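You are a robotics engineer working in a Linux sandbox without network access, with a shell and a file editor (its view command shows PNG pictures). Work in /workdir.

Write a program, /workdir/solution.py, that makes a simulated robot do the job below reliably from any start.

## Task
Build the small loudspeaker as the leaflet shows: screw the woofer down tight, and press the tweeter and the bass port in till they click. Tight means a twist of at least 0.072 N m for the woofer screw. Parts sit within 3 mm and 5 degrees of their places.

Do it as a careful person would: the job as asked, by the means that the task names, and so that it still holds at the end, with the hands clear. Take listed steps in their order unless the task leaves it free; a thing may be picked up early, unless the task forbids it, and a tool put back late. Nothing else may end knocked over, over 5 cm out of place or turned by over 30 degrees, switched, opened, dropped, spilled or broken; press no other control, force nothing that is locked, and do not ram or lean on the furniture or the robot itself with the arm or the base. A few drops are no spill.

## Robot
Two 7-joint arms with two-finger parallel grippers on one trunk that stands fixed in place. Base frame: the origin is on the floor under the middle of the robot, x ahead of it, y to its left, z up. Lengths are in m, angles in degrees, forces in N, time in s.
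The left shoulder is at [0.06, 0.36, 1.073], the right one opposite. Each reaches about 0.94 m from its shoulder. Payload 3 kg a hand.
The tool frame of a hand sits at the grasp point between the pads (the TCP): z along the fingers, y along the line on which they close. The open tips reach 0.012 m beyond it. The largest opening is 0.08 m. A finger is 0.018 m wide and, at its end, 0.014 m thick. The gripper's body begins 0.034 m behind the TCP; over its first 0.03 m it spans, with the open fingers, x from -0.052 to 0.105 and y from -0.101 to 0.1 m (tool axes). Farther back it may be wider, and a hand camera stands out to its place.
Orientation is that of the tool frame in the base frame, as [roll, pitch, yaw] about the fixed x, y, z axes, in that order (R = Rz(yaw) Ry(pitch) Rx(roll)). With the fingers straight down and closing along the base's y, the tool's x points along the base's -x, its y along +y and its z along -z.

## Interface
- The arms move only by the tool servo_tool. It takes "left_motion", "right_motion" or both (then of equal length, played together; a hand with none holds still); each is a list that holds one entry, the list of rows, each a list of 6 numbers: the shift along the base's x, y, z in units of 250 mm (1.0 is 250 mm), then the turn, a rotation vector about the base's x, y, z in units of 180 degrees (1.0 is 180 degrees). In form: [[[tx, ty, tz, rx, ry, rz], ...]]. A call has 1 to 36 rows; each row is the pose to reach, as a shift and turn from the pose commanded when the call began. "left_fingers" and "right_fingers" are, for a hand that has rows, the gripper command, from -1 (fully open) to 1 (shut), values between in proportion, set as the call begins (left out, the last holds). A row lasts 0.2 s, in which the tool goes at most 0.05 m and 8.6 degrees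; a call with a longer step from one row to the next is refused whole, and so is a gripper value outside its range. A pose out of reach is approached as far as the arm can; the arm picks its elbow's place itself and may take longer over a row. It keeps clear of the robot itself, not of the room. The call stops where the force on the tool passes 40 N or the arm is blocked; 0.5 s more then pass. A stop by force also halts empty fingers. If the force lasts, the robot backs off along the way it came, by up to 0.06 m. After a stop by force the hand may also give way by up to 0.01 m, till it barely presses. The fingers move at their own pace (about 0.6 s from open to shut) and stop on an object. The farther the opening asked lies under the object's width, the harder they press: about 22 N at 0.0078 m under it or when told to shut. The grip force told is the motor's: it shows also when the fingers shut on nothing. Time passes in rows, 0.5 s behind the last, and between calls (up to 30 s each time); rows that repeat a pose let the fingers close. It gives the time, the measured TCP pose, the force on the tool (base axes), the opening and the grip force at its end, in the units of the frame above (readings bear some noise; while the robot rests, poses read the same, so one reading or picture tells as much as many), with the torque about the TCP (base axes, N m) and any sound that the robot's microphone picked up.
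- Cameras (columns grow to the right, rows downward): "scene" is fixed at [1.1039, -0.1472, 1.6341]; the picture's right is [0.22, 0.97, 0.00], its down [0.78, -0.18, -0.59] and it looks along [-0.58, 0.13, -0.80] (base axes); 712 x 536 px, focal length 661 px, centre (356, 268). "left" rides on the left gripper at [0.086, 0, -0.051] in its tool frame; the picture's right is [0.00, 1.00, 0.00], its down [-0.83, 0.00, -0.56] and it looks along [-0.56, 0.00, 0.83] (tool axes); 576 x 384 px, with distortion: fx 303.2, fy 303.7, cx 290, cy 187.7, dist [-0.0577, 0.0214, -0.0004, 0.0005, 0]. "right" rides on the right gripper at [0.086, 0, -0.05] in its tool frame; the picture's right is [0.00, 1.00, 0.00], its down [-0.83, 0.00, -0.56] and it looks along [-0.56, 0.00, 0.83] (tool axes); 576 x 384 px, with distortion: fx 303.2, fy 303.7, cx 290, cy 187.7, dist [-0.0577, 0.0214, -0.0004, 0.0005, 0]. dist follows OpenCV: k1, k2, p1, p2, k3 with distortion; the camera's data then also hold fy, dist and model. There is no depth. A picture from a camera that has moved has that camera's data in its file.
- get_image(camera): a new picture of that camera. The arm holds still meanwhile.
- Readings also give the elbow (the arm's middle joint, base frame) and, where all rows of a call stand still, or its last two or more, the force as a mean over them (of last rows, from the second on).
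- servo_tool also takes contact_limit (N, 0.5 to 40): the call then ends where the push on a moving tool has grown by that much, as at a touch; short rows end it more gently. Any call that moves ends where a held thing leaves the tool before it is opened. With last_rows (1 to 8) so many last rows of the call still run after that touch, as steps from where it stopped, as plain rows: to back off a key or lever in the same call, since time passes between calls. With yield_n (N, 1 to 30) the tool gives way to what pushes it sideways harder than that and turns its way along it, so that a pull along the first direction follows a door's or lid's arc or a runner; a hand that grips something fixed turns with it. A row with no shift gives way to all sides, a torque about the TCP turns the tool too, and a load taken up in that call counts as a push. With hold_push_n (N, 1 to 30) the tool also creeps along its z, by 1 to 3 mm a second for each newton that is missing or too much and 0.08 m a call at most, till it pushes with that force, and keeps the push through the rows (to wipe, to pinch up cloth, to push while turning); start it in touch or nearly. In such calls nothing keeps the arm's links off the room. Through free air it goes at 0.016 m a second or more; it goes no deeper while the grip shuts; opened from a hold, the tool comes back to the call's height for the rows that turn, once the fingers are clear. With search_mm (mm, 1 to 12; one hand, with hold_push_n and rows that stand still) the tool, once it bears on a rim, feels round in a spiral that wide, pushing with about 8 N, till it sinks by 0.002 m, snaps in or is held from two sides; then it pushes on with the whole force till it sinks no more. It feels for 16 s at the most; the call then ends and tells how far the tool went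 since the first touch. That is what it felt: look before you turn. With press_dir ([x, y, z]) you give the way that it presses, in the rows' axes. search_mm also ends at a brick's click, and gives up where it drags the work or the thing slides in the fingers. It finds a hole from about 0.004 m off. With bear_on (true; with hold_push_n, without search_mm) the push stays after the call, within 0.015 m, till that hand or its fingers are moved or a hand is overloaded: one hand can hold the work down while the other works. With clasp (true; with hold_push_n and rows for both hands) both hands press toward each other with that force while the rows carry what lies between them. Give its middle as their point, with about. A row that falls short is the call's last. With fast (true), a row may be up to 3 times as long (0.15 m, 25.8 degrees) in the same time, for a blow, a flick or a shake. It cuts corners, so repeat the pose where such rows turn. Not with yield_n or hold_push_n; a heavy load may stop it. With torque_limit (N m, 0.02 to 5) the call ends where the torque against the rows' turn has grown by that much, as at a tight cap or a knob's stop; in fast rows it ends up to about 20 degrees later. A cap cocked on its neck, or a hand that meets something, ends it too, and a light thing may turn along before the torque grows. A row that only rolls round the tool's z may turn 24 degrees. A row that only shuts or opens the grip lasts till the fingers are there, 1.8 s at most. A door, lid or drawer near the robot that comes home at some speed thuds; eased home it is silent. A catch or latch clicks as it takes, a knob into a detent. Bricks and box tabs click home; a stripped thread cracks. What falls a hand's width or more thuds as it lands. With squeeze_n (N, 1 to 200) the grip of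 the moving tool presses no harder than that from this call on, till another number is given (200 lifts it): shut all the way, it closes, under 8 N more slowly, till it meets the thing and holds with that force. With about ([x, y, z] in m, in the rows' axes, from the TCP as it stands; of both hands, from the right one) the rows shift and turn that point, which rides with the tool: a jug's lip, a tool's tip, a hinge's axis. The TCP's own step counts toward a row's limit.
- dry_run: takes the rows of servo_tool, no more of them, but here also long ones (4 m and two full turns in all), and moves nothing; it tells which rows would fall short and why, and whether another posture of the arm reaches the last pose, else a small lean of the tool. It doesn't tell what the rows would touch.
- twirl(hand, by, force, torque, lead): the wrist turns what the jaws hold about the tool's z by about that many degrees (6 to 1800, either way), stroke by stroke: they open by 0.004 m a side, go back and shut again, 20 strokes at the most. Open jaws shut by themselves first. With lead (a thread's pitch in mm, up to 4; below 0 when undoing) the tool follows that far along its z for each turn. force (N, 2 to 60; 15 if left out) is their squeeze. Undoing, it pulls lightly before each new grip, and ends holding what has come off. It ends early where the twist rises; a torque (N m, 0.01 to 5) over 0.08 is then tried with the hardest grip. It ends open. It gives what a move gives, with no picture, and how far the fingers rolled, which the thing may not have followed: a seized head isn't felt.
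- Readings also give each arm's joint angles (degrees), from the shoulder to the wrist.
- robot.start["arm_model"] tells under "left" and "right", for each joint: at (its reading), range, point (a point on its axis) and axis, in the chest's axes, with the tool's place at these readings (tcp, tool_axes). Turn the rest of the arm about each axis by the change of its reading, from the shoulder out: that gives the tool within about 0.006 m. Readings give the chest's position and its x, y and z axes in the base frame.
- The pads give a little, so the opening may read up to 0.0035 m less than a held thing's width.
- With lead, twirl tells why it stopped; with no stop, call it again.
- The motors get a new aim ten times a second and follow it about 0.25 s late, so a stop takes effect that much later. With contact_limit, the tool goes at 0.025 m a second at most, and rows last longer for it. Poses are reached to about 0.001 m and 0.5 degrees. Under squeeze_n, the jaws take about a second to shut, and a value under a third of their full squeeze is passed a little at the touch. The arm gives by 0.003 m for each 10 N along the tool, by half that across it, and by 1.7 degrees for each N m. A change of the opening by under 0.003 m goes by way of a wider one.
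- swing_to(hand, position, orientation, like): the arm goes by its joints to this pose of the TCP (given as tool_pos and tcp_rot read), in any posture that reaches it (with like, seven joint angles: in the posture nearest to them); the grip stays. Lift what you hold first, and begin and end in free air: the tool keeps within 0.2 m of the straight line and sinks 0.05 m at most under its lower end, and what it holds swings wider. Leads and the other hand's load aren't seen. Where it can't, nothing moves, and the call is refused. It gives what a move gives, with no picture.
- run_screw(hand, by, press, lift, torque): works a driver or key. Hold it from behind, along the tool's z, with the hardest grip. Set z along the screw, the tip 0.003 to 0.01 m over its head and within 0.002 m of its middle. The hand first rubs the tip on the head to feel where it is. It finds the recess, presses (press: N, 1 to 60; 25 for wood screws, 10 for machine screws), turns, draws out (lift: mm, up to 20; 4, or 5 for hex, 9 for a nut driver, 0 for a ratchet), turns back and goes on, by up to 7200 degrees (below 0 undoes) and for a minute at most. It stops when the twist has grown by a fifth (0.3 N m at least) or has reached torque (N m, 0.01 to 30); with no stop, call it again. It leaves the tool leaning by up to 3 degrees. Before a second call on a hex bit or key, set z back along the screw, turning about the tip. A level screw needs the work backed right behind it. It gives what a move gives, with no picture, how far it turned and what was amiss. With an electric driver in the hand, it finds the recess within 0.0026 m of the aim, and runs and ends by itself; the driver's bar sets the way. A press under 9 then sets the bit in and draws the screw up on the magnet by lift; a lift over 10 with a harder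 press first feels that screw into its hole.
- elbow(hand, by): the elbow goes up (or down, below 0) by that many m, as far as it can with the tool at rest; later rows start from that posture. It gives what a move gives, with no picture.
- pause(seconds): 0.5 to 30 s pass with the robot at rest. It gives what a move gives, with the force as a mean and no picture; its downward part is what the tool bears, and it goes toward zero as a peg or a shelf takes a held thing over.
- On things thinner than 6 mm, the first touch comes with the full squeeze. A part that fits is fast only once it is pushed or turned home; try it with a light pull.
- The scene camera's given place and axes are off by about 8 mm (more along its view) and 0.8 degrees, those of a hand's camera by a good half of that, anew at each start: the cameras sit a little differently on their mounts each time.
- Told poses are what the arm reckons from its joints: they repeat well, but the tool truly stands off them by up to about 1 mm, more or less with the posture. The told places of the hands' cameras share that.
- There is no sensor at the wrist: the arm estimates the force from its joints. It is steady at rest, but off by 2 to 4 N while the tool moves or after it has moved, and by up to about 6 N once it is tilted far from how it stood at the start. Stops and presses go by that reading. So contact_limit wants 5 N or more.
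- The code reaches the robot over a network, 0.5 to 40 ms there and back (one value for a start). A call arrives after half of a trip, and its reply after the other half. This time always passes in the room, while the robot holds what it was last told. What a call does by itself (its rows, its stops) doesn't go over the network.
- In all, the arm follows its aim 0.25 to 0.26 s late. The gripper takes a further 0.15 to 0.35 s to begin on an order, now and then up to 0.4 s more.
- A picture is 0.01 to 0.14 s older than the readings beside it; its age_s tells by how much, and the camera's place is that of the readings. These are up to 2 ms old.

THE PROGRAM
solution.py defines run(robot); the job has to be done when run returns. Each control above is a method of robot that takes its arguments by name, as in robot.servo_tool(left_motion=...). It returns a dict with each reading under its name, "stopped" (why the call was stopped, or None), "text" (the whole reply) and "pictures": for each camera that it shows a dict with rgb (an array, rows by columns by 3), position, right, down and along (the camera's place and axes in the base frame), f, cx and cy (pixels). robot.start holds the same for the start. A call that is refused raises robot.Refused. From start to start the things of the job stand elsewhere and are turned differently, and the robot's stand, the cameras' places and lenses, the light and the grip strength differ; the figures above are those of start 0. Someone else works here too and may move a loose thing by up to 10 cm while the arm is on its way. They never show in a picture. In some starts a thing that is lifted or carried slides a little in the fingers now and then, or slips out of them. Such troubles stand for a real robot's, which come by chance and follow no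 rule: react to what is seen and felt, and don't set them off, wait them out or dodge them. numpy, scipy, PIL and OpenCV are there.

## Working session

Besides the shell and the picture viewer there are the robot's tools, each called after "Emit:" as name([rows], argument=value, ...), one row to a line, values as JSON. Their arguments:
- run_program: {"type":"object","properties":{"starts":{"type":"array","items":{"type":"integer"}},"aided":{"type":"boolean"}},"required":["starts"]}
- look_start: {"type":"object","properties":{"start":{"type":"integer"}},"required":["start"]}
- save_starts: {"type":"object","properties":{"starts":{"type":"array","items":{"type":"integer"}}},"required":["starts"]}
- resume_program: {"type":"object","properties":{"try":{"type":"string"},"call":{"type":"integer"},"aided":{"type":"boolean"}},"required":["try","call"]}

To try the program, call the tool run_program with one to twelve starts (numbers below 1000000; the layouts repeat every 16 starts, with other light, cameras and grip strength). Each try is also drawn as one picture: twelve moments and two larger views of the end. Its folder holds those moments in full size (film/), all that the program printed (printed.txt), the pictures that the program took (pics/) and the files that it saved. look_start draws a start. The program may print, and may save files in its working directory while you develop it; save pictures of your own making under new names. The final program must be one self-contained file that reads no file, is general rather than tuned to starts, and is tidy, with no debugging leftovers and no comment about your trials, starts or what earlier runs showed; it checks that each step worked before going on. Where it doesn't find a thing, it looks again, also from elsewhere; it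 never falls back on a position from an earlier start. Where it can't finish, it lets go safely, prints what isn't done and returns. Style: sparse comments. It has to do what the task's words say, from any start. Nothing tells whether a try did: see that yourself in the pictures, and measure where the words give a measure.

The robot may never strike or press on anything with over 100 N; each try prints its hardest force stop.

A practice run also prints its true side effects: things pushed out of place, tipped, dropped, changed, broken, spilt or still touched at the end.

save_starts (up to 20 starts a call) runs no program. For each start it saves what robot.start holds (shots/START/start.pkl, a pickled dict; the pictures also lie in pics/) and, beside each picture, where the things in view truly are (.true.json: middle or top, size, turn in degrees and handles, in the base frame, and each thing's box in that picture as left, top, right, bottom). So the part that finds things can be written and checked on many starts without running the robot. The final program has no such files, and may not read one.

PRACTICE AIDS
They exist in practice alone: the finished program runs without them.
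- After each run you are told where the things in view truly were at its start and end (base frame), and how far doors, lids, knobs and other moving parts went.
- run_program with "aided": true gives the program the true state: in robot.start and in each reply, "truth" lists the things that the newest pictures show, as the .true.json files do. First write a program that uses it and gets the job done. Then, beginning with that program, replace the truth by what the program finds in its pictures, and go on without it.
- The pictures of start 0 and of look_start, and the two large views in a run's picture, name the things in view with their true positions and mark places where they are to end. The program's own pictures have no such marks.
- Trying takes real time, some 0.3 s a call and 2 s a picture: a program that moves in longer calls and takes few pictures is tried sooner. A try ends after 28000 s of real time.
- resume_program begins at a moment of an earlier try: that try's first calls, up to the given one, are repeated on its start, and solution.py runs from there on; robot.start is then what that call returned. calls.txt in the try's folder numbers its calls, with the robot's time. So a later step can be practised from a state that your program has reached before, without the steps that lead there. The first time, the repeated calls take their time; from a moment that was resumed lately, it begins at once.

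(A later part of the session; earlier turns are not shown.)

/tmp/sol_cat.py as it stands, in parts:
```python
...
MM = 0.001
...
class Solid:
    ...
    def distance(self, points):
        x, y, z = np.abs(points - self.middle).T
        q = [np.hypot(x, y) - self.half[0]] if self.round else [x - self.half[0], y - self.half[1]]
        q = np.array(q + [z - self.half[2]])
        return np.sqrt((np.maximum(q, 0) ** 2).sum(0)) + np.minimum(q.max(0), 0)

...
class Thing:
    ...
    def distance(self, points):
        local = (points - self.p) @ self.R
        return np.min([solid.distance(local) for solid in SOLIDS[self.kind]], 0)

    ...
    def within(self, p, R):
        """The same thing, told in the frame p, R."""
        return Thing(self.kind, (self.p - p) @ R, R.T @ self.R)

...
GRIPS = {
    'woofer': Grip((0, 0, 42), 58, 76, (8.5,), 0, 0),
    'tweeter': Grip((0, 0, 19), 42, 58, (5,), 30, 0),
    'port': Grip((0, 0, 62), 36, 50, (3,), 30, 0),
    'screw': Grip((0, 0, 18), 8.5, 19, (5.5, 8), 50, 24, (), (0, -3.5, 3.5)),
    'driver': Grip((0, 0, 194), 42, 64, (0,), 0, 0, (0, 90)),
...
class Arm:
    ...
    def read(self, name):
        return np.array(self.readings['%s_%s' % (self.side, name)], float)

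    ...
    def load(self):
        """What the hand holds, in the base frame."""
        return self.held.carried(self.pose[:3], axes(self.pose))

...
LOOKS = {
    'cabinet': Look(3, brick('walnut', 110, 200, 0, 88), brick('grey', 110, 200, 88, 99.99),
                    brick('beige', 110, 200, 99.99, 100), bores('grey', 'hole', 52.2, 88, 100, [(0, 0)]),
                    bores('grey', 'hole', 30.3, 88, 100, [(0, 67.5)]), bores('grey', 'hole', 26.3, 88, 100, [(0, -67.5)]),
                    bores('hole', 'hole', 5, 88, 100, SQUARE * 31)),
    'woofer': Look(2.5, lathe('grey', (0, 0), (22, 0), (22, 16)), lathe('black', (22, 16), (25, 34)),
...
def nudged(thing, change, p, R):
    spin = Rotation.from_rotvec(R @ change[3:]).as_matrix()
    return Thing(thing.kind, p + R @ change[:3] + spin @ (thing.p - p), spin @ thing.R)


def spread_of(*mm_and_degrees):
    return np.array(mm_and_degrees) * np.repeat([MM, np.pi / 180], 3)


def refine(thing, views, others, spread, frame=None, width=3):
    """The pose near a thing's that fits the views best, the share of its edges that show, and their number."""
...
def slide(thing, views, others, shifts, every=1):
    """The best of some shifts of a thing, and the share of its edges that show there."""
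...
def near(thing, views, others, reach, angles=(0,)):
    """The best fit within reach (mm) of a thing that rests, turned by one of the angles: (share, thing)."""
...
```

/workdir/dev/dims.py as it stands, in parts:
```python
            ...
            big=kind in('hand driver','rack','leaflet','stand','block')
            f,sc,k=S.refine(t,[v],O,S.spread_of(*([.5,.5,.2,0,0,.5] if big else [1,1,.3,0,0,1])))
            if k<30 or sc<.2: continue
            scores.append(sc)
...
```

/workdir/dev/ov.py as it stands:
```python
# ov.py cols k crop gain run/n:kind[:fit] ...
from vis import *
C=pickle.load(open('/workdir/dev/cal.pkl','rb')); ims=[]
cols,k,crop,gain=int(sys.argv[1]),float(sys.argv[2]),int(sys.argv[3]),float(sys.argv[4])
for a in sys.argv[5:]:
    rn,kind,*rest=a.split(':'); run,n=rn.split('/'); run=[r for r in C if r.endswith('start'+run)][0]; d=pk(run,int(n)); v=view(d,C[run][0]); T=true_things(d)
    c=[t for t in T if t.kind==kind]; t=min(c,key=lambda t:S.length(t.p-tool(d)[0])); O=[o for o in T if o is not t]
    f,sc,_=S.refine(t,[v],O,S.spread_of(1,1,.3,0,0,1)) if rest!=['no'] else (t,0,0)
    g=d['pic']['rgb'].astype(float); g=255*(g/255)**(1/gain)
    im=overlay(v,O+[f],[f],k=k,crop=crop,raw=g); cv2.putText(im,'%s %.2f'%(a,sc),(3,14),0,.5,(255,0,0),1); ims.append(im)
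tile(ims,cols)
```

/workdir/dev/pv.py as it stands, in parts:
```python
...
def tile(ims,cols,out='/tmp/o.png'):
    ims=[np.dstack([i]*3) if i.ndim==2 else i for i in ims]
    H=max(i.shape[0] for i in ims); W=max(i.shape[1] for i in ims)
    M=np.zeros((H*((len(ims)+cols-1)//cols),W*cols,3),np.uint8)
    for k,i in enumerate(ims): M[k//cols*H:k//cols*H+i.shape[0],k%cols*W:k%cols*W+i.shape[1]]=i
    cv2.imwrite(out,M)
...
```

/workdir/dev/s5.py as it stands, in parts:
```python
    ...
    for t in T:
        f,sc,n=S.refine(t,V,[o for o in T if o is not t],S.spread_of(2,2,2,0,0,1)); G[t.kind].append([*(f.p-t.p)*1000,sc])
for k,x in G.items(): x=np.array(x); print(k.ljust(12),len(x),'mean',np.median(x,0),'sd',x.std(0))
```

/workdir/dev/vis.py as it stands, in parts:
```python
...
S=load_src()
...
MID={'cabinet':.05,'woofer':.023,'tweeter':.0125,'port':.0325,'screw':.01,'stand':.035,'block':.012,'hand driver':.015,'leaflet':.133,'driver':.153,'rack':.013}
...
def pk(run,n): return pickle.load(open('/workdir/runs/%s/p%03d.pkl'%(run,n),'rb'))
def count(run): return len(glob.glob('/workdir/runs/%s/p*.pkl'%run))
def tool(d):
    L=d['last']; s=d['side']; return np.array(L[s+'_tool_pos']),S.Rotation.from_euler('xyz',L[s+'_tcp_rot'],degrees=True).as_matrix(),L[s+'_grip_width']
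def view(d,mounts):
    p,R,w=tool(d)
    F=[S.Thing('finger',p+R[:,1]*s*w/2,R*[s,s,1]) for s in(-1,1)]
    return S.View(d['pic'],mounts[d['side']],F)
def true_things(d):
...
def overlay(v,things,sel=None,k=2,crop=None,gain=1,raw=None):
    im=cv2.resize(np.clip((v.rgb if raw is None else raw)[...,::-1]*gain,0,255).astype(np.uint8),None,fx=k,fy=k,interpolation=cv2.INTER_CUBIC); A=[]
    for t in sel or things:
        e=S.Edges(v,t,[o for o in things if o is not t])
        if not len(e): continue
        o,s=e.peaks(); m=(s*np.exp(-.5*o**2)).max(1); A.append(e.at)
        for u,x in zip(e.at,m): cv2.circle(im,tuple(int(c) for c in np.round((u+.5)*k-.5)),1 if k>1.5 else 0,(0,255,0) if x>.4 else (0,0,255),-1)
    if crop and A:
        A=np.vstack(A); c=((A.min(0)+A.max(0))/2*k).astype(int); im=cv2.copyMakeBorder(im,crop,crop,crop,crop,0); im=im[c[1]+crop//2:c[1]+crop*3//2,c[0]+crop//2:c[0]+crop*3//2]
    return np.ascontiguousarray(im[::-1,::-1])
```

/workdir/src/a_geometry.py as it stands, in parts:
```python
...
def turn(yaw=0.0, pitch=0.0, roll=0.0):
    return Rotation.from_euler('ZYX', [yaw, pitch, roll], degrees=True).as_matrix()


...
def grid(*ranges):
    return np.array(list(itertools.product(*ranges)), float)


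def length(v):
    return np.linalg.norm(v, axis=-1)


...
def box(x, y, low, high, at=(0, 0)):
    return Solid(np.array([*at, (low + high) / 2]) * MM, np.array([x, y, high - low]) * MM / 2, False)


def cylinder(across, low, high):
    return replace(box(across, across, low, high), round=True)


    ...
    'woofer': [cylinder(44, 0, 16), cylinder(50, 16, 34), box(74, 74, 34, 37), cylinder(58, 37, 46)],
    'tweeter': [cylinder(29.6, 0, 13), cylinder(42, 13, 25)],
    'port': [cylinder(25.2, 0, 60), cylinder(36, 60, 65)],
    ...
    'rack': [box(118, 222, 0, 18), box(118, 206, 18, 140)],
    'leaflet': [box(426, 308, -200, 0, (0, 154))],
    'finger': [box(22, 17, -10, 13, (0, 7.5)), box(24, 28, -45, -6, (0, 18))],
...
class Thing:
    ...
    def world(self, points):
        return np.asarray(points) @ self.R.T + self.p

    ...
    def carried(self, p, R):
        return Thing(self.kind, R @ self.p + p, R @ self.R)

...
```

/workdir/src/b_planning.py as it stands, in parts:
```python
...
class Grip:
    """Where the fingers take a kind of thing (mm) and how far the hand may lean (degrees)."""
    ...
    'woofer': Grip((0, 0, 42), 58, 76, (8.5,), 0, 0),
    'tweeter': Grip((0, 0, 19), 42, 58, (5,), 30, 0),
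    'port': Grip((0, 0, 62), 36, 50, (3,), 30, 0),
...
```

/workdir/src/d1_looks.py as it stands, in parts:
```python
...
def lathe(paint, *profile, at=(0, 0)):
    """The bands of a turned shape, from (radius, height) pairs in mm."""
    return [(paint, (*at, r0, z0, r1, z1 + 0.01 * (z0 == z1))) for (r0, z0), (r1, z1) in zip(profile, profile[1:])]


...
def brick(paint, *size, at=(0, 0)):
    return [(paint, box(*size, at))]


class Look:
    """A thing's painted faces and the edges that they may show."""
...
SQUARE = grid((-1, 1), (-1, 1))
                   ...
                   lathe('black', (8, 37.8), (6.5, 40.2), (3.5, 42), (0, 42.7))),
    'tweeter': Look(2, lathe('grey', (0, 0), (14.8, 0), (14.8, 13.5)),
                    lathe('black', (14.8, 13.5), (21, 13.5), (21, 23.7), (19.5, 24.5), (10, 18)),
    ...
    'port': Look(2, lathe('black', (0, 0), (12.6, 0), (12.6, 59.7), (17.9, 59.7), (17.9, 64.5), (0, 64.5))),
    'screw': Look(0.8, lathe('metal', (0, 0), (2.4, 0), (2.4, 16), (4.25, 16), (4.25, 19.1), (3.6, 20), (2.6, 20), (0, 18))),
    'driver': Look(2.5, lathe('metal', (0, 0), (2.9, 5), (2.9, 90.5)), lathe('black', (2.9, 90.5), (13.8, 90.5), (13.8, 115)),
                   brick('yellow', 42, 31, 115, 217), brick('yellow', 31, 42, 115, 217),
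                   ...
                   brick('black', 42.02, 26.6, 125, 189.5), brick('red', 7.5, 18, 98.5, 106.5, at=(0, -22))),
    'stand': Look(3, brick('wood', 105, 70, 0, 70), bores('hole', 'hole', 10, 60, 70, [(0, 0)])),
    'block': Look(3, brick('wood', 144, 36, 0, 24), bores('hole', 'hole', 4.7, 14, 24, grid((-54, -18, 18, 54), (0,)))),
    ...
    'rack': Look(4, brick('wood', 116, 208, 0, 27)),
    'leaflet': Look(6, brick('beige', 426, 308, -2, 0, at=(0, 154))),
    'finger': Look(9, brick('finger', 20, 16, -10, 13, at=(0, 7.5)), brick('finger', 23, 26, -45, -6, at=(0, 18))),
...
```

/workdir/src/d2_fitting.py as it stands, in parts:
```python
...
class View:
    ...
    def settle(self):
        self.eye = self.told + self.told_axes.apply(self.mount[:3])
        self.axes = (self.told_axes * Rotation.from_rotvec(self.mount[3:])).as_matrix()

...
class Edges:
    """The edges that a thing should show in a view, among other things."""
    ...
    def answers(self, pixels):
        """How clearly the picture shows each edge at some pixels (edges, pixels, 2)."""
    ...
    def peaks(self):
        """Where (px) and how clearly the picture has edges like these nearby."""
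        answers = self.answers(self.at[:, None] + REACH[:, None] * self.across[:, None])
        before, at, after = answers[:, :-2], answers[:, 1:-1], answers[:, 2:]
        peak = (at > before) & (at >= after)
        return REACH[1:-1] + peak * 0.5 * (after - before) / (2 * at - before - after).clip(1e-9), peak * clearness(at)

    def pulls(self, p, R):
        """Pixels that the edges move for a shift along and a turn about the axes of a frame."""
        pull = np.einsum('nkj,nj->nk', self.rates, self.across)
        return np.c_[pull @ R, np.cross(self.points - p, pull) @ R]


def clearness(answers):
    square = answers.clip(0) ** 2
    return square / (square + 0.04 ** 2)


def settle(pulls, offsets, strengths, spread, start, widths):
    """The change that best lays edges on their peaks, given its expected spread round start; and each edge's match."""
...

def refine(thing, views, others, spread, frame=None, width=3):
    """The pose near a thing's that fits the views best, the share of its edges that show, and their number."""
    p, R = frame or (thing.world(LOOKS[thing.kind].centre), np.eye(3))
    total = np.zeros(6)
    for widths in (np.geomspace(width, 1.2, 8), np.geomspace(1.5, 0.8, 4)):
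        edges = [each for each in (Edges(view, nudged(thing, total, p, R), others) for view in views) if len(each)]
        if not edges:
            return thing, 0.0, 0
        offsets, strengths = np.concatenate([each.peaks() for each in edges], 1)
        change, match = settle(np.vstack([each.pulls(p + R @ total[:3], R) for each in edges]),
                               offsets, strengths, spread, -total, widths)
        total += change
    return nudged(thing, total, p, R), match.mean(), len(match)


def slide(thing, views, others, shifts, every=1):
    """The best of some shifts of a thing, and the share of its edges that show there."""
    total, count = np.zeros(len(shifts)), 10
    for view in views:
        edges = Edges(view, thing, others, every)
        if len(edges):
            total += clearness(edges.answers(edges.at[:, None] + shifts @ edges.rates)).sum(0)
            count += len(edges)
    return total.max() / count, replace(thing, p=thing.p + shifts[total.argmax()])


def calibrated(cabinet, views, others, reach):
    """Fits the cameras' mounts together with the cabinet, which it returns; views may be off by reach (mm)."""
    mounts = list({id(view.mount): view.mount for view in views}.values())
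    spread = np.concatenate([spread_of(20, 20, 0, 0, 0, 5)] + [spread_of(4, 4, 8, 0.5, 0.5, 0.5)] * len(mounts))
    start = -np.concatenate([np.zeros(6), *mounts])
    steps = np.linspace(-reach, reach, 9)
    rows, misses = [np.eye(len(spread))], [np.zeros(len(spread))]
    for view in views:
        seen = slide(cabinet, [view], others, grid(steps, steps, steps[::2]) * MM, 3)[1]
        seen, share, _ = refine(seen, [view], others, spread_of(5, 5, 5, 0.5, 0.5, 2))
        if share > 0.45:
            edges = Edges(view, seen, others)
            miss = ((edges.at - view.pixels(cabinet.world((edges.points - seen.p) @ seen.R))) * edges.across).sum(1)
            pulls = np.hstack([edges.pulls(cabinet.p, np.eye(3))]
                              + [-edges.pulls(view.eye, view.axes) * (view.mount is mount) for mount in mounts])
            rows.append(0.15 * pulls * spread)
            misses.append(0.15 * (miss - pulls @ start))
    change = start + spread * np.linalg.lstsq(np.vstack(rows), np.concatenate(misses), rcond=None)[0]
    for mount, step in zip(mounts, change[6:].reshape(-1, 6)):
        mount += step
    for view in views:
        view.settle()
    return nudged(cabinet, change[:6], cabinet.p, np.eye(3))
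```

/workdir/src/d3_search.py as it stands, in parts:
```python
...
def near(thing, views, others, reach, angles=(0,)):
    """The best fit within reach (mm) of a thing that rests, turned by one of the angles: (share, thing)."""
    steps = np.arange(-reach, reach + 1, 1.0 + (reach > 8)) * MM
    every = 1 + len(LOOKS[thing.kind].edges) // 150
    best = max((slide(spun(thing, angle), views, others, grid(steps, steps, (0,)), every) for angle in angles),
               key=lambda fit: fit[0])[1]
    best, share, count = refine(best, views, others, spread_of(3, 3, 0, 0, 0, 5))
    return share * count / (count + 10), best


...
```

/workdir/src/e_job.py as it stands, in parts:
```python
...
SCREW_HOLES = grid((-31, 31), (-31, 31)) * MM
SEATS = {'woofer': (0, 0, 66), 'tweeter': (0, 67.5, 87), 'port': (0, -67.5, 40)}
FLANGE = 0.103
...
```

```bash
cd /workdir && python - <<'EOF'
s=open('src/d1_looks.py').read()
a=s.index("    'tweeter': Look("); b=s.index("    'screw': Look(")
s=s[:a]+"""    'tweeter': Look(2, lathe('grey', (0, 0), (14.8, 0), (14.8, 15.2)),
                    lathe('black', (14.8, 15.2), (21, 15.2), (21, 25), (19.7, 25.7), (10, 19.4)),
                    lathe('grey', (10, 19.4), (7.8, 22.5), (4, 24.5), (0, 25.3))),
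    'port': Look(2, lathe('black', (0, 0), (12.6, 0), (12.6, 60.2), (17.9, 60.2), (17.9, 65), (0, 65))),
"""+s[b:]
s=s.replace("brick('beige', 426, 308, -2, 0, at=(0, 154))","brick('beige', 426, 308, 0, 2, at=(0, 158))")
open('src/d1_looks.py','w').write(s)
s=open('src/a_geometry.py').read()
s=s.replace("[cylinder(29.6, 0, 13), cylinder(42, 13, 25)]","[cylinder(29.6, 0, 15), cylinder(42, 15, 25.5)]").replace("box(426, 308, -200, 0, (0, 154))","box(428, 314, -200, 3, (0, 157))")
open('src/a_geometry.py','w').write(s)
s=open('src/b_planning.py').read()
s=s.replace("Grip((0, 0, 19), 42, 58, (5,), 30, 0)","Grip((0, 0, 20), 42, 58, (6,), 30, 0)")
open('src/b_planning.py','w').write(s)
s=open('src/e_job.py').read()
s=s.replace("(0, 67.5, 87)","(0, 67.5, 85)")
open('src/e_job.py','w').write(s)
EOF
cd dev && cat > s6.py <<'EOF'
from vis import *
from collections import defaultdict
C=pickle.load(open('/workdir/dev/cal.pkl','rb')); G=defaultdict(list); rng=np.random.default_rng(0); ims=[]
def in_hand(thing,v,others,p,R):
    steps=np.arange(-5,5.1,1.)/1000
    fits=[]
    for a in (-8,0,8):
        t=S.nudged(thing,S.spread_of(0,0,0,0,a,0),p,R)
        t=S.slide(t,[v],others,S.grid(steps,(-.001,0,.001),steps)@R.T)[1]
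        fits.append(S.refine(t,[v],others,S.spread_of(2,.7,2,1,4,1),(p,R)))
    return max(fits,key=lambda f:f[1])
for run in C:
    M,c,O=C[run]
    for n in range(18,count(run)+1):
        d=pk(run,n)
        if 'locate_held' not in d['tag']: continue
        v=view(d,M); T=true_things(d); p,R,w=tool(d); h=d['held'][d['side']=='left']
        g=S.Thing(*h).carried(p,R)
        c=[t for t in T if t.kind==g.kind]
        if not c: continue
        t=min(c,key=lambda t:S.length(t.p-g.p)); oth=[o for o in T if o is not t]
        base=[o for o in oth if o.kind==('stand' if d['tag'].endswith('aim<drive_screws') else 'cabinet')][0]
        sc,b=S.near(base,[v],[o for o in oth if o is not base]+[g],4)
        f,sh,k=in_hand(g,v,oth,p,R) if len(sys.argv)<2 else S.refine(g,[v],oth,S.spread_of(1.5,.7,1,1,3,1),(p,R))
        mid=np.array([0,0,MID[g.kind] if g.kind!='driver' else 0]); RY=S.turn(S.Rotation.from_matrix(R@S.DOWN).as_euler('ZYX',degrees=True)[0])
        tc=t.p+mid
        e=((f.world(mid)-tc)-(b.p-base.p))@RY*1000; e0=(g.world(mid)-tc)@RY*1000
        G[g.kind].append([sh,sc,*e,f.tilt-t.true_tilt,(f.yaw-t.yaw-b.yaw+base.yaw+45)%90-45,*e0,g.tilt-t.true_tilt])
        if sh<.35 or sc<.35 or np.abs(e[:2]).max()>2.2: print(run,n,g.kind,round(sh,2),round(sc,2),e,round(f.tilt,1),t.true_tilt)
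for k,x in G.items(): x=np.array(x); print(k,len(x),'share',np.percentile(x[:,0],[0,10,50]),'base',np.percentile(x[:,1],[0,10,50]),'\n   err mean',x[:,2:].mean(0),'\n   sd',x[:,2:].std(0))
EOF
python s6.py; python s6.py 1
```

```text
034_start10 41 screw 0.66 0.75 [ 4.91  0.17 -1.13] 3.1 1
034_start6 23 screw 0.56 0.59 [ 5.36  0.87 -4.53] 0.5 2
034_start6 31 screw 0.69 0.79 [ 2.25 -0.16 -6.26] 3.7 0
034_start6 35 screw 0.74 0.59 [ 3.04 -0.13  0.14] 0.6 1
034_start6 42 driver 0.75 0.83 [ 4.36  0.58 -3.46] 0.3 1
034_start7 40 driver 0.72 0.83 [ 3.23  0.25 -0.78] 0.5 0
034_start7 42 driver 0.64 0.83 [ 4.05  0.42 -9.17] 0.6 2
034_start8 23 screw 0.67 0.52 [ 3.8  -0.29 -3.15] 1.8 2
034_start8 38 screw 0.51 0.5 [-3.03  0.7   2.42] 7.4 5
034_start9 27 screw 0.54 0.5 [2.96 0.72 0.11] 1.7 3
035_start27 23 screw 0.68 0.6 [ 2.62  0.53 -1.68] 3.3 1
035_start27 31 screw 0.64 0.75 [ 3.97 -0.04 -1.84] 9.0 3
035_start28 31 screw 0.53 0.72 [ 2.68  0.75 -2.35] 0.5 1
035_start31 31 screw 0.67 0.57 [-2.55  0.52  3.26] 1.6 0
035_start31 35 screw 0.58 0.45 [ 2.58  1.19 -0.28] 2.7 1
035_start31 43 driver 0.78 0.87 [ 2.85  0.23 -2.26] 0.6 1
035_start31 44 driver 0.77 0.75 [ 2.93 -0.01 -1.79] 0.8 1
035_start37 23 screw 0.48 0.75 [ 2.95 -0.02 -3.89] 0.6 2
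035_start37 49 driver 0.53 0.85 [ 3.75 -1.48 -3.26] 1.2 1
woofer 11 share [0.74 0.77 0.85] base [0.52 0.57 0.64] 
   err mean [ 0.44 -0.13  0.14  0.38 -0.29 -0.06  0.    0.1   0.22] 
   sd [0.29 0.76 0.51 0.15 0.35 0.47 0.53 0.3  0.13]
screw 41 share [0.47 0.51 0.64] base [0.45 0.52 0.67] 
   err mean [ 0.72  0.08  0.03  1.57  0.12 -0.06  0.01 -0.09 -1.48] 
   sd [2.05 0.67 2.27 2.04 0.89 0.38 0.51 0.39 1.29]
driver 53 share [0.53 0.7  0.79] base [0.59 0.65 0.82] 
   err mean [ 1.11  0.18 -0.84  0.02 -0.42  0.32 -0.2  -0.64 -0.47] 
   sd [1.01 0.57 1.41 0.43 0.48 1.09 0.72 0.82 0.57]
tweeter 8 share [0.75 0.78 0.85] base [0.55 0.56 0.6 ] 
   err mean [ 1.15  0.24 -0.64  0.39 -0.41 -0.19 -0.06 -0.01  0.03] 
   sd [0.53 0.29 0.54 0.38 0.53 0.52 0.32 0.27 0.27]
port 8 share [0.65 0.73 0.86] base [0.53 0.66 0.77] 
   err mean [-0.4   0.36  0.2   1.47 -1.2   0.45  0.14  0.24  0.06] 
   sd [1.   0.52 1.37 2.12 2.68 0.77 0.5  0.32 0.38]
034_start6 35 screw 0.73 0.59 [ 2.41 -0.11  0.18] 0.3 1
034_start7 40 driver 0.72 0.83 [ 3.35  0.24 -0.97] 0.5 0
034_start7 42 driver 0.74 0.83 [ 2.52  0.4  -2.67] 1.7 2
034_start7 43 driver 0.57 0.84 [-6.96 -0.74  0.27] 1.9 2
035_start31 43 driver 0.78 0.87 [ 2.31  0.22 -1.43] 0.7 1
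woofer 11 share [0.74 0.76 0.84] base [0.52 0.57 0.64] 
   err mean [ 0.42 -0.13  0.16  0.39 -0.29 -0.06  0.    0.1   0.22] 
   sd [0.3  0.76 0.5  0.18 0.36 0.47 0.53 0.3  0.13]
screw 41 share [0.41 0.48 0.6 ] base [0.45 0.52 0.67] 
   err mean [ 0.37 -0.01  0.01 -0.14 -0.   -0.06  0.01 -0.09 -1.48] 
   sd [0.75 0.58 0.46 1.4  0.57 0.38 0.51 0.39 1.29]
driver 53 share [0.53 0.72 0.78] base [0.59 0.65 0.82] 
   err mean [ 0.78  0.15 -0.51  0.   -0.33  0.32 -0.2  -0.64 -0.47] 
   sd [1.32 0.58 0.6  0.39 0.51 1.09 0.72 0.82 0.57]
tweeter 8 share [0.75 0.77 0.84] base [0.55 0.56 0.6 ] 
   err mean [ 0.72  0.22 -0.33  0.57 -0.4  -0.19 -0.06 -0.01  0.03] 
   sd [0.5  0.28 0.56 0.49 0.52 0.52 0.32 0.27 0.27]
port 8 share [0.68 0.74 0.85] base [0.53 0.66 0.77] 
   err mean [-0.13  0.36  0.48  0.59 -1.19  0.45  0.14  0.24  0.06] 
   sd [0.86 0.52 0.54 0.47 2.67 0.77 0.5  0.32 0.38]
```

```bash
cd /workdir && python - <<'EOF'
s=open('src/d1_looks.py').read()
a=s.index("    'driver': Look("); b=s.index("    'stand': Look(")
s=s[:a]+"""    'driver': Look(2.5, lathe('metal', (0, 0), (2.9, 5), (2.9, 92.5)), lathe('black', (2.9, 92.5), (14, 92.5), (14, 115.5)),
                   brick('yellow', 41.6, 31, 115.5, 217.5), brick('yellow', 31, 41.6, 115.5, 217.5),
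                   *[lathe('yellow', (0, 116), (5.3, 116), (5.3, 217), (0, 217), at=at) for at in SQUARE * 15.5],
                   brick('black', 41.62, 26.4, 125.4, 190.3), brick('red', 7.5, 18, 99.3, 107.3, at=(0, -22))),
"""+s[b:]
open('src/d1_looks.py','w').write(s)
s=open('src/d2_fitting.py').read()
a=s.index("def slide("); b=s.index("def calibrated(")
s=s[:a]+'''def slide(thing, views, others, changes, frame=None, every=1):
    """The best of some small changes of a thing's pose, and the share of its edges that show there."""
    p, R = frame or (thing.p, np.eye(3))
    total, count = np.zeros(len(changes)), 10
    for view in views:
        edges = Edges(view, thing, others, every)
        if len(edges):
            moves = np.concatenate([np.tile(R.T, (len(edges), 1, 1)), np.cross(R.T, (edges.points - p)[:, None])], 1)
            total += clearness(edges.answers(edges.at[:, None] + changes @ (moves @ edges.rates))).sum(0)
            count += len(edges)
    return total.max() / count, nudged(thing, changes[total.argmax()], p, R)


def changes_of(x=(0,), y=(0,), z=(0,), roll=(0,), pitch=(0,)):
    return spread_of(1, 1, 1, 1, 1, 1) * grid(x, y, z, roll, pitch, (0,))


def span(reach, step=1.0):
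    return np.arange(-round(reach / step), round(reach / step) + 1) * step


'''+s[b:]
s=s.replace("""    steps = np.linspace(-reach, reach, 9)
""","""    shifts = changes_of(span(reach, reach / 4), span(reach, reach / 4), span(reach, reach / 2))
""").replace("slide(cabinet, [view], others, grid(steps, steps, steps[::2]) * MM, 3)[1]","slide(cabinet, [view], others, shifts, every=3)[1]")
open('src/d2_fitting.py','w').write(s)
s=open('src/d3_search.py').read()
s=s.replace("""    steps = np.arange(-reach, reach + 1, 1.0 + (reach > 8)) * MM
""","""    steps = span(reach, 1 + (reach > 8))
""").replace("grid(steps, steps, (0,)), every)","changes_of(steps, steps), every=every)")
open('src/d3_search.py','w').write(s)
EOF
cd dev && cat > s6.py <<'EOF'
from vis import *
from collections import defaultdict
C=pickle.load(open('/workdir/dev/cal.pkl','rb')); G=defaultdict(list); rng=np.random.default_rng(0); ims=[]
sp=S.span
def gripped(t,v,oth,R):
    fr=(t.world(np.array(S.GRIPS[t.kind].point)/1000),R)
    t=S.slide(t,[v],oth,S.changes_of(sp(4,.5),sp(1,.5)),fr)[1]
    return S.refine(t,[v],oth,S.spread_of(1,.7,.1,.7,1,2),fr,2)
def carried(t,v,oth,R):
    fr=(t.world(np.array(S.GRIPS[t.kind].point)/1000),R)
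    deg=np.degrees(.0006/max(S.length(fr[0]-t.p),.02))
    a=S.refine(t,[v],oth,S.spread_of(.2,.3,.7,1,2,1),fr,2)
    t=S.slide(t,[v],oth,S.changes_of(z=sp(8),roll=sp(3*deg,deg),pitch=sp(max(15*deg,4),deg)),fr,2)[1]
    b=S.refine(t,[v],oth,S.spread_of(.2,.3,1,1,2,1),fr,2)
    return b if b[1]>a[1]+.06 else a
for run in C:
    M,c,O=C[run]; H=None
    for n in range(18,count(run)+1):
        d=pk(run,n)
        if 'locate_held' not in d['tag'] and not d['tag'].startswith('take<'): continue
        v=view(d,M); T=true_things(d); p,R,w=tool(d); h=d['held'][d['side']=='left']
        g=S.Thing(*h).carried(p,R)
        c=[t for t in T if t.kind==g.kind]
        if not c or g.kind=='cabinet': H=None; continue
        t=min(c,key=lambda t:S.length(t.p-g.p)); oth=[o for o in T if o is not t]
        mid=np.array([0,0,MID[g.kind] if g.kind!='driver' else 0]); RY=S.turn(S.Rotation.from_matrix(R@S.DOWN).as_euler('ZYX',degrees=True)[0])
        if d['tag'].startswith('take<'):
            g.p=g.p+R[:,0]*rng.uniform(-1,1)/1000
            f,sh,k=gripped(g,v,oth,R); H=f.within(p,R); G['grip '+g.kind].append([sh,0,*((f.world(mid)-t.p-mid)@RY*1000),f.tilt-t.true_tilt]); continue
        if H is None: continue
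        g=H.carried(p,R)
        base=[o for o in oth if o.kind==('stand' if d['tag'].endswith('aim<drive_screws') else 'cabinet')][0]
        sc,b=S.near(base,[v],[o for o in oth if o is not base]+[g],4)
        f,sh,k=carried(g,v,oth,R); H=f.within(p,R)
        tc=t.p+mid
        e=((f.world(mid)-tc)-(b.p-base.p))@RY*1000
        G[g.kind].append([sh,sc,*e,f.tilt-t.true_tilt,(f.yaw-t.yaw-b.yaw+base.yaw+45)%90-45])
        if sh<.35 or sc<.35 or np.abs(e[:2]).max()>1.8: print(run,n,g.kind,round(sh,2),round(sc,2),e,round(f.tilt,1),t.true_tilt)
for k,x in G.items(): x=np.array(x); print(k,len(x),'share',np.percentile(x[:,0],[0,10,50]),'err mean',x[:,2:].mean(0),'sd',x[:,2:].std(0))
EOF
python s6.py
```

```text
034_start10 27 screw 0.52 0.65 [ 1.84 -0.91 -0.21] 1.8 1
034_start6 35 screw 0.74 0.59 [ 2.78 -0.1   0.17] 0.3 1
034_start7 27 screw 0.63 0.78 [ 4.78 -0.97 -4.17] 23.8 1
034_start7 39 driver 0.64 0.84 [-2.22 -0.    0.1 ] 1.7 0
034_start7 43 driver 0.64 0.85 [-2.72  0.11 -0.71] 0.7 2
034_start8 38 screw 0.46 0.5 [-3.68  0.58  8.78] 26.3 5
034_start9 27 screw 0.55 0.5 [2.32 0.67 0.32] 1.5 3
034_start9 38 screw 0.51 0.56 [-2.02  1.43  2.21] 5.7 1
035_start28 27 screw 0.64 0.76 [ 2.43 -0.11 -0.31] 0.5 2
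grip woofer 12 share [0.7  0.71 0.76] err mean [0.44 0.03 0.   0.35] sd [0.76 0.87 0.05 0.22]
woofer 11 share [0.72 0.75 0.82] err mean [ 0.41 -0.13  0.16  0.43 -0.29] sd [0.38 0.76 0.5  0.16 0.37]
grip screw 41 share [0.   0.43 0.55] err mean [ 0.76  0.19 -0.19 -1.04] sd [1.2  0.93 0.77 1.12]
screw 41 share [0.43 0.47 0.59] err mean [ 0.63  0.01 -0.1   1.66  0.18] sd [1.28 0.69 1.81 5.07 1.2 ]
grip port 10 share [0.63 0.69 0.74] err mean [0.3  0.41 0.07 0.55] sd [1.   0.63 0.16 0.47]
grip driver 10 share [0.71 0.75 0.81] err mean [ 0.57  0.02 -0.02  0.26] sd [0.61 0.55 0.02 0.24]
driver 53 share [0.51 0.64 0.78] err mean [ 0.72  0.2  -0.68  0.01 -0.31] sd [0.96 0.59 0.51 0.53 0.53]
grip tweeter 9 share [0.63 0.73 0.79] err mean [ 0.58 -0.04 -0.07  0.69] sd [0.66 0.65 0.13 0.23]
tweeter 8 share [0.74 0.75 0.79] err mean [ 0.45  0.23 -0.06  0.7  -0.43] sd [0.74 0.25 0.54 0.57 0.53]
port 8 share [0.66 0.67 0.75] err mean [ 0.45  0.36  0.14  0.69 -1.25] sd [0.74 0.59 0.36 0.46 2.64]
```

```bash
cd /workdir/dev && python - <<'EOF'
s=open('s6.py').read()
s=s.replace("H=f.within(p,R); G['grip","H=f.within(p,R); IM=(v,oth,f,sh); G['grip")
s=s.replace("print(run,n,g.kind,round(sh,2),round(sc,2),e,round(f.tilt,1),t.true_tilt)","""
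            print(run,n,g.kind,round(sh,2),round(sc,2),e,round(f.tilt,1),t.true_tilt,'grip',round(IM[3],2),S.Rotation.from_matrix(R@S.DOWN).as_euler('ZYX',degrees=True))
            if g.kind=='screw':
                for vv,oo,ff in (IM[:3],(v,oth,f)): ims.append(overlay(vv,oo+[ff],[ff],k=2.5,crop=220,gain=1.2))""")
s+="tile(ims,6)\n"
open('s6.py','w').write(s)
EOF
python s6.py | head -12
```

```text
034_start10 27 screw 0.52 0.65 [ 1.84 -0.91 -0.21] 1.8 1 grip 0.51 [138.1  -9.9  -0.4]
034_start6 35 screw 0.74 0.59 [ 2.78 -0.1   0.17] 0.3 1 grip 0.42 [122.  -30.2  -0.2]
034_start7 27 screw 0.63 0.78 [ 4.78 -0.97 -4.17] 23.8 1 grip 0.0 [-47.9  39.9   0.2]
034_start7 39 driver 0.64 0.84 [-2.22 -0.    0.1 ] 1.7 0 grip 0.71 [135.3  -0.2   0.3]
034_start7 43 driver 0.64 0.85 [-2.72  0.11 -0.71] 0.7 2 grip 0.71 [150.1  -0.4   0.3]
034_start8 38 screw 0.46 0.5 [-3.68  0.58  8.78] 26.3 5 grip 0.51 [78.3 -4.7 -8.1]
034_start9 27 screw 0.55 0.5 [2.32 0.67 0.32] 1.5 3 grip 0.42 [-123.9  -25.3    8. ]
034_start9 38 screw 0.51 0.56 [-2.02  1.43  2.21] 5.7 1 grip 0.43 [125.7  -9.9   0.3]
035_start28 27 screw 0.64 0.76 [ 2.43 -0.11 -0.31] 0.5 2 grip 0.53 [ 44.1 -20.1   0.1]
grip woofer 12 share [0.7  0.71 0.76] err mean [0.44 0.03 0.   0.35] sd [0.76 0.87 0.05 0.22]
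woofer 11 share [0.72 0.75 0.82] err mean [ 0.41 -0.13  0.16  0.43 -0.29] sd [0.38 0.76 0.5  0.16 0.37]
grip screw 41 share [0.   0.43 0.55] err mean [ 0.76  0.19 -0.19 -1.04] sd [1.2  0.93 0.77 1.12]
```

View /tmp/o.png

```text
read_image /tmp/o.png failed: ret.returncode=1, ret.stderr=b'convert: the picture is 8640x2880 pixels; each side may be at most 4096\n'
```

```bash
cd /workdir/dev && sed -i 's/    if crop and A:/    if crop:\n        A=A or [v.pixels(sel[0].p[None])]/' vis.py && python s6.py >/dev/null
```

```text
(no output)
```

View /tmp/o.png

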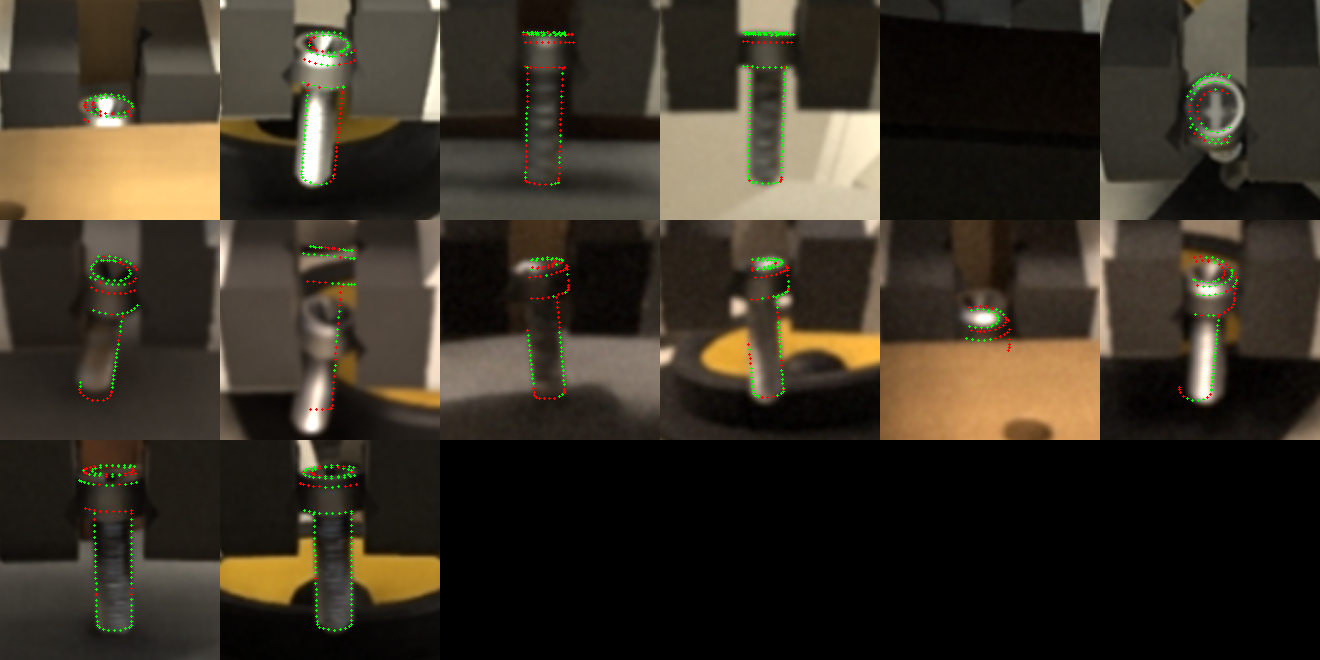

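```bash
cd /workdir && python - <<'EOF'
s=open('src/d2_fitting.py').read()
a=s.index("def refine("); b=s.index("def slide(")
s=s[:a]+'''def refine(thing, views, others, spread, frame=None, width=3):
    """The pose near a thing's that fits the views best, and the share of its edges that show there.

    Its size is left a little free, since the model's own errors would else be taken for distance."""
    look = LOOKS[thing.kind]
    p, R = frame or (thing.world(look.centre), np.eye(3))
    total = np.zeros(6)
    for widths in (np.geomspace(width, 1.2, 8), np.geomspace(1.5, 0.8, 4)):
        edges = [each for each in (Edges(view, nudged(thing, total, p, R), others) for view in views) if len(each)]
        if not edges:
            return 0.0, thing
        offsets, strengths = np.concatenate([each.peaks() for each in edges], 1)
        change, match = settle(np.vstack([each.pulls(p + R @ total[:3], R) for each in edges]), offsets, strengths,
                               np.r_[spread, 0.4 * MM / look.radius], np.r_[-total, 0], widths)
        total += change[:6]
    return match.sum() / (len(match) + 10), nudged(thing, total, p, R)


'''+s[b:]
s=s.replace('''        """Pixels that the edges move for a shift along and a turn about the axes of a frame."""''','''        """Pixels that the edges move for a shift along and a turn about the axes of a frame, and for a swelling."""''')
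s=s.replace("np.cross(self.points - p, pull) @ R]","np.cross(self.points - p, pull) @ R, ((self.points - p) * pull).sum(1)]")
s=s.replace("seen, share, _ = refine(","share, seen = refine(")
s=s.replace("edges.pulls(cabinet.p, np.eye(3))]","edges.pulls(cabinet.p, np.eye(3))[:, :6]]").replace("-edges.pulls(view.eye, view.axes) *","-edges.pulls(view.eye, view.axes)[:, :6] *")
open('src/d2_fitting.py','w').write(s)
s=open('src/d3_search.py').read()
s=s.replace("""    best, share, count = refine(best, views, others, spread_of(3, 3, 0, 0, 0, 5))
    return share * count / (count + 10), best
""","""    return refine(best, views, others, spread_of(3, 3, 0, 0, 0, 5))
""")
open('src/d3_search.py','w').write(s)
s=open('dev/s6.py').read()
a=s.index("def gripped"); b=s.index("for run in C")
s=s[:a]+'''def gripped(t,v,oth,R):
    fr=(t.world(np.array(S.GRIPS[t.kind].point)/1000),R)
    a=S.refine(t,[v],oth,S.spread_of(.6,.4,.1,3 if t.kind=='screw' else .7,1,2),fr,3)
    return a[1],a[0],0
def carried(t,v,oth,R):
    fr=(t.world(np.array(S.GRIPS[t.kind].point)/1000),R)
    deg=np.degrees(.0006/max(S.length(fr[0]-t.p),.02))
    a=S.refine(t,[v],oth,S.spread_of(.3,.3,.4,2,2,1),fr,3)
    t=S.slide(t,[v],oth,S.changes_of(z=np.arange(-2,6),roll=sp(4*deg,deg),pitch=sp(max(6*deg,4),deg)),fr,2)[1]
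    b=S.refine(t,[v],oth,S.spread_of(.2,.3,.7,1,2,1),fr,2)
    a=b if b[0]>a[0]+.06 else a
    return a[1],a[0],a is b
'''+s[b:]
s=s.replace("f.tilt-t.true_tilt]); continue","f.tilt-t.true_tilt,H.world(np.array(S.GRIPS[t.kind].point)/1000)[1]*1000]); continue").replace("%90-45])","%90-45,k])")
open('dev/s6.py','w').write(s)
EOF
cd dev; sed -i 's/f,sc,n=S.refine/sc,f=S.refine/' cal.py s5.py; sed -i 's/f,sc,_=S.refine(t,\[v\],O,S.spread_of(1,1,.3,0,0,1)) if rest!=\[.no.\] else (t,0,0)/sc,f=S.refine(t,[v],O,S.spread_of(1,1,.3,0,0,1)) if rest!=["no"] else (0,t)/' ov.py; sed -i 's/f,sc,k=S.refine/sc,f=S.refine/; s/if k<30 or sc/if sc/' dims.py;  python cal.py | cut -c1-45 | paste - - -; python s6.py; python s4.py | tail -6
```

```text
034_start10 cab [-0.35  0.41] 0.9 L [-1.53 -2	034_start5 cab [0.08 0.33] -0.4 L [-2.52 -0.1	034_start6 cab [-0.05 -0.28] 0.3 L [-1.53 -4.
034_start7 cab [-0.07 -0.71] -0.4 L [-2.37  2	034_start8 cab [0.9  0.15] -0.0 L [ 0.46 -1.1	034_start9 cab [-0.67 -0.19] 0.2 L [-2.29  0.
035_start27 cab [0.04 0.68] 0.1 L [ -0.63  -3	035_start28 cab [-0.03 -0.01] -0.0 L [ 6.23  	035_start29 cab [-0.37 -0.71] -0.1 L [-3.08  
035_start30 cab [0.01 0.38] 0.2 L [-2.9   0.7	035_start31 cab [-0.06 -0.5 ] -0.2 L [-2.06  	035_start37 cab [-0.13 -0.08] 0.1 L [-2.21 -1
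034_start10 27 screw 0.5 0.66 [ 1.93 -0.67 -0.1 ] 1.6 1 grip 0.43 [138.1  -9.9  -0.4]
034_start6 35 screw 0.68 0.59 [ 2.58 -0.18  0.22] 0.7 1 grip 0.43 [122.  -30.2  -0.2]
034_start7 40 driver 0.62 0.83 [ 1.86  0.19 -1.04] 0.1 0 grip 0.63 [150.2  -0.3  -0.1]
034_start7 42 driver 0.64 0.84 [ 2.59  0.58 -3.21] 1.7 2 grip 0.63 [150.6   0.1   0.3]
034_start7 43 driver 0.66 0.85 [ 2.55  0.37 -2.65] 2.2 2 grip 0.63 [150.1  -0.4   0.3]
034_start7 44 driver 0.65 0.83 [ 2.81  0.43 -2.32] 3.2 2 grip 0.63 [-83.8  -0.3  -0.1]
034_start9 27 screw 0.47 0.46 [3.9  2.6  0.63] 4.3 3 grip 0.31 [-123.9  -25.3    8. ]
034_start9 38 screw 0.43 0.57 [-2.43 -0.55  1.9 ] 3.5 1 grip 0.34 [125.7  -9.9   0.3]
035_start37 41 screw 0.66 0.69 [-1.98 -0.48  2.02] 3.7 2 grip 0.48 [116.3 -10.    0.3]
grip woofer 12 share [0.66 0.67 0.72] err mean [0.41 0.01 0.03 0.32 0.07] sd [0.79 0.82 0.03 0.23 0.78]
woofer 11 share [0.69 0.73 0.8 ] err mean [ 0.34 -0.11  0.2   0.44 -0.3   0.  ] sd [0.41 0.75 0.46 0.18 0.36 0.  ]
grip screw 41 share [0.   0.31 0.48] err mean [ 0.25  0.17  0.   -0.07  0.05] sd [0.69 0.68 0.31 1.5  0.39]
screw 41 share [0.4  0.43 0.54] err mean [ 0.28 -0.02  0.04  0.81  0.32  0.12] sd [1.1  0.67 0.68 2.1  0.81 0.33]
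grip port 10 share [0.55 0.58 0.66] err mean [0.41 0.37 0.04 0.6  0.36] sd [0.9  0.57 0.11 0.49 0.47]
grip driver 10 share [0.63 0.65 0.76] err mean [ 0.37  0.05 -0.01  0.24  0.05] sd [0.71 0.65 0.02 0.27 0.31]
driver 53 share [0.46 0.64 0.75] err mean [ 0.97  0.22 -0.99  0.08 -0.37  0.02] sd [0.73 0.59 0.74 0.45 0.51 0.14]
grip tweeter 9 share [0.62 0.64 0.68] err mean [ 0.44  0.01 -0.    0.47  0.12] sd [0.57 0.51 0.12 0.23 0.43]
tweeter 8 share [0.69 0.71 0.75] err mean [ 0.42  0.28  0.07  0.56 -0.36  0.  ] sd [0.75 0.26 0.52 0.44 0.58 0.  ]
port 8 share [0.58 0.61 0.73] err mean [ 0.44  0.34  0.14  0.52 -1.2   0.  ] sd [0.75 0.59 0.3  0.37 2.69 0.  ]
woofer 12 share [0.69 0.7  0.77] wrong [0.06 0.11 0.18] err mean [ 0.33  0.2  -0.1 ] sd [0.65 0.8  0.26]
screw 42 share [0.37 0.42 0.55] wrong [0.05 0.18 0.24] err mean [0.41 0.12 0.  ] sd [1.2  0.88 0.  ]
port 10 share [0.56 0.61 0.68] wrong [0.04 0.11 0.16] err mean [0.27 0.53 0.  ] sd [0.75 0.85 0.  ]
cabinet 6 share [0.53 0.55 0.61] wrong [0.05 0.05 0.06] err mean [ 0.03 -0.4   0.11] sd [0.61 0.81 0.15]
driver 10 share [0.41 0.52 0.65] wrong [0.1  0.11 0.11] err mean [ 0.11 -0.17  0.12] sd [0.86 1.96 0.39]
tweeter 12 share [0.45 0.54 0.79] wrong [0.05 0.07 0.09] err mean [ 0.46 -0.04  0.  ] sd [0.52 0.72 0.  ]
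```

```bash
cd /workdir/dev && sed -i 's/a=S.refine(t,\[v\],oth,S.spread_of(.3,.3,.4,2,2,1),fr,3)/a=S.refine(t,[v],oth,S.spread_of(*map(float,sys.argv[1:7])),fr,3)/; s/^tile(ims,6)//' s6.py; for a in ".3 .3 1.5 2 2 1" "1 .5 2 2 2 1" ".1 .3 .2 2 1 1" ".5 .5 .2 3 2 1"; do echo "== $a"; python s6.py $a | grep -e '^screw' -e '^driver'; done; python ov.py 4 1.5 400 1.3 7/42:driver:no 7/43:driver:no 31/43:driver:no 37/49:driver:no
```

```text
== .3 .3 1.5 2 2 1
screw 41 share [0.41 0.43 0.54] err mean [ 0.24 -0.01  0.11  0.41  0.23  0.05] sd [1.15 0.67 0.72 1.38 0.74 0.22]
driver 53 share [0.47 0.65 0.75] err mean [ 0.76  0.23 -0.59  0.03 -0.36  0.  ] sd [0.65 0.59 0.56 0.43 0.52 0.  ]
== 1 .5 2 2 2 1
screw 41 share [0.4  0.43 0.56] err mean [ 0.29 -0.01  0.08  0.5   0.27  0.07] sd [1.1  0.7  0.69 1.06 1.03 0.26]
driver 53 share [0.49 0.67 0.77] err mean [ 0.94  0.24 -0.67  0.08 -0.43  0.  ] sd [0.57 0.57 0.57 0.37 0.47 0.  ]
== .1 .3 .2 2 1 1
screw 41 share [0.37 0.45 0.54] err mean [ 0.29 -0.02  0.11  1.06  0.49  0.32] sd [1.09 0.65 0.75 2.   1.17 0.47]
driver 53 share [0.45 0.6  0.73] err mean [ 1.04  0.22 -0.91 -0.   -0.39  0.15] sd [0.88 0.6  0.87 0.46 0.52 0.36]
== .5 .5 .2 3 2 1
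screw 41 share [0.39 0.45 0.55] err mean [ 0.33 -0.04 -0.03  1.08  0.41  0.15] sd [1.04 0.69 0.72 1.86 1.14 0.35]
driver 53 share [0.47 0.65 0.73] err mean [ 1.14  0.24 -1.15  0.17 -0.44  0.09] sd [0.9  0.57 0.86 0.47 0.47 0.29]
```

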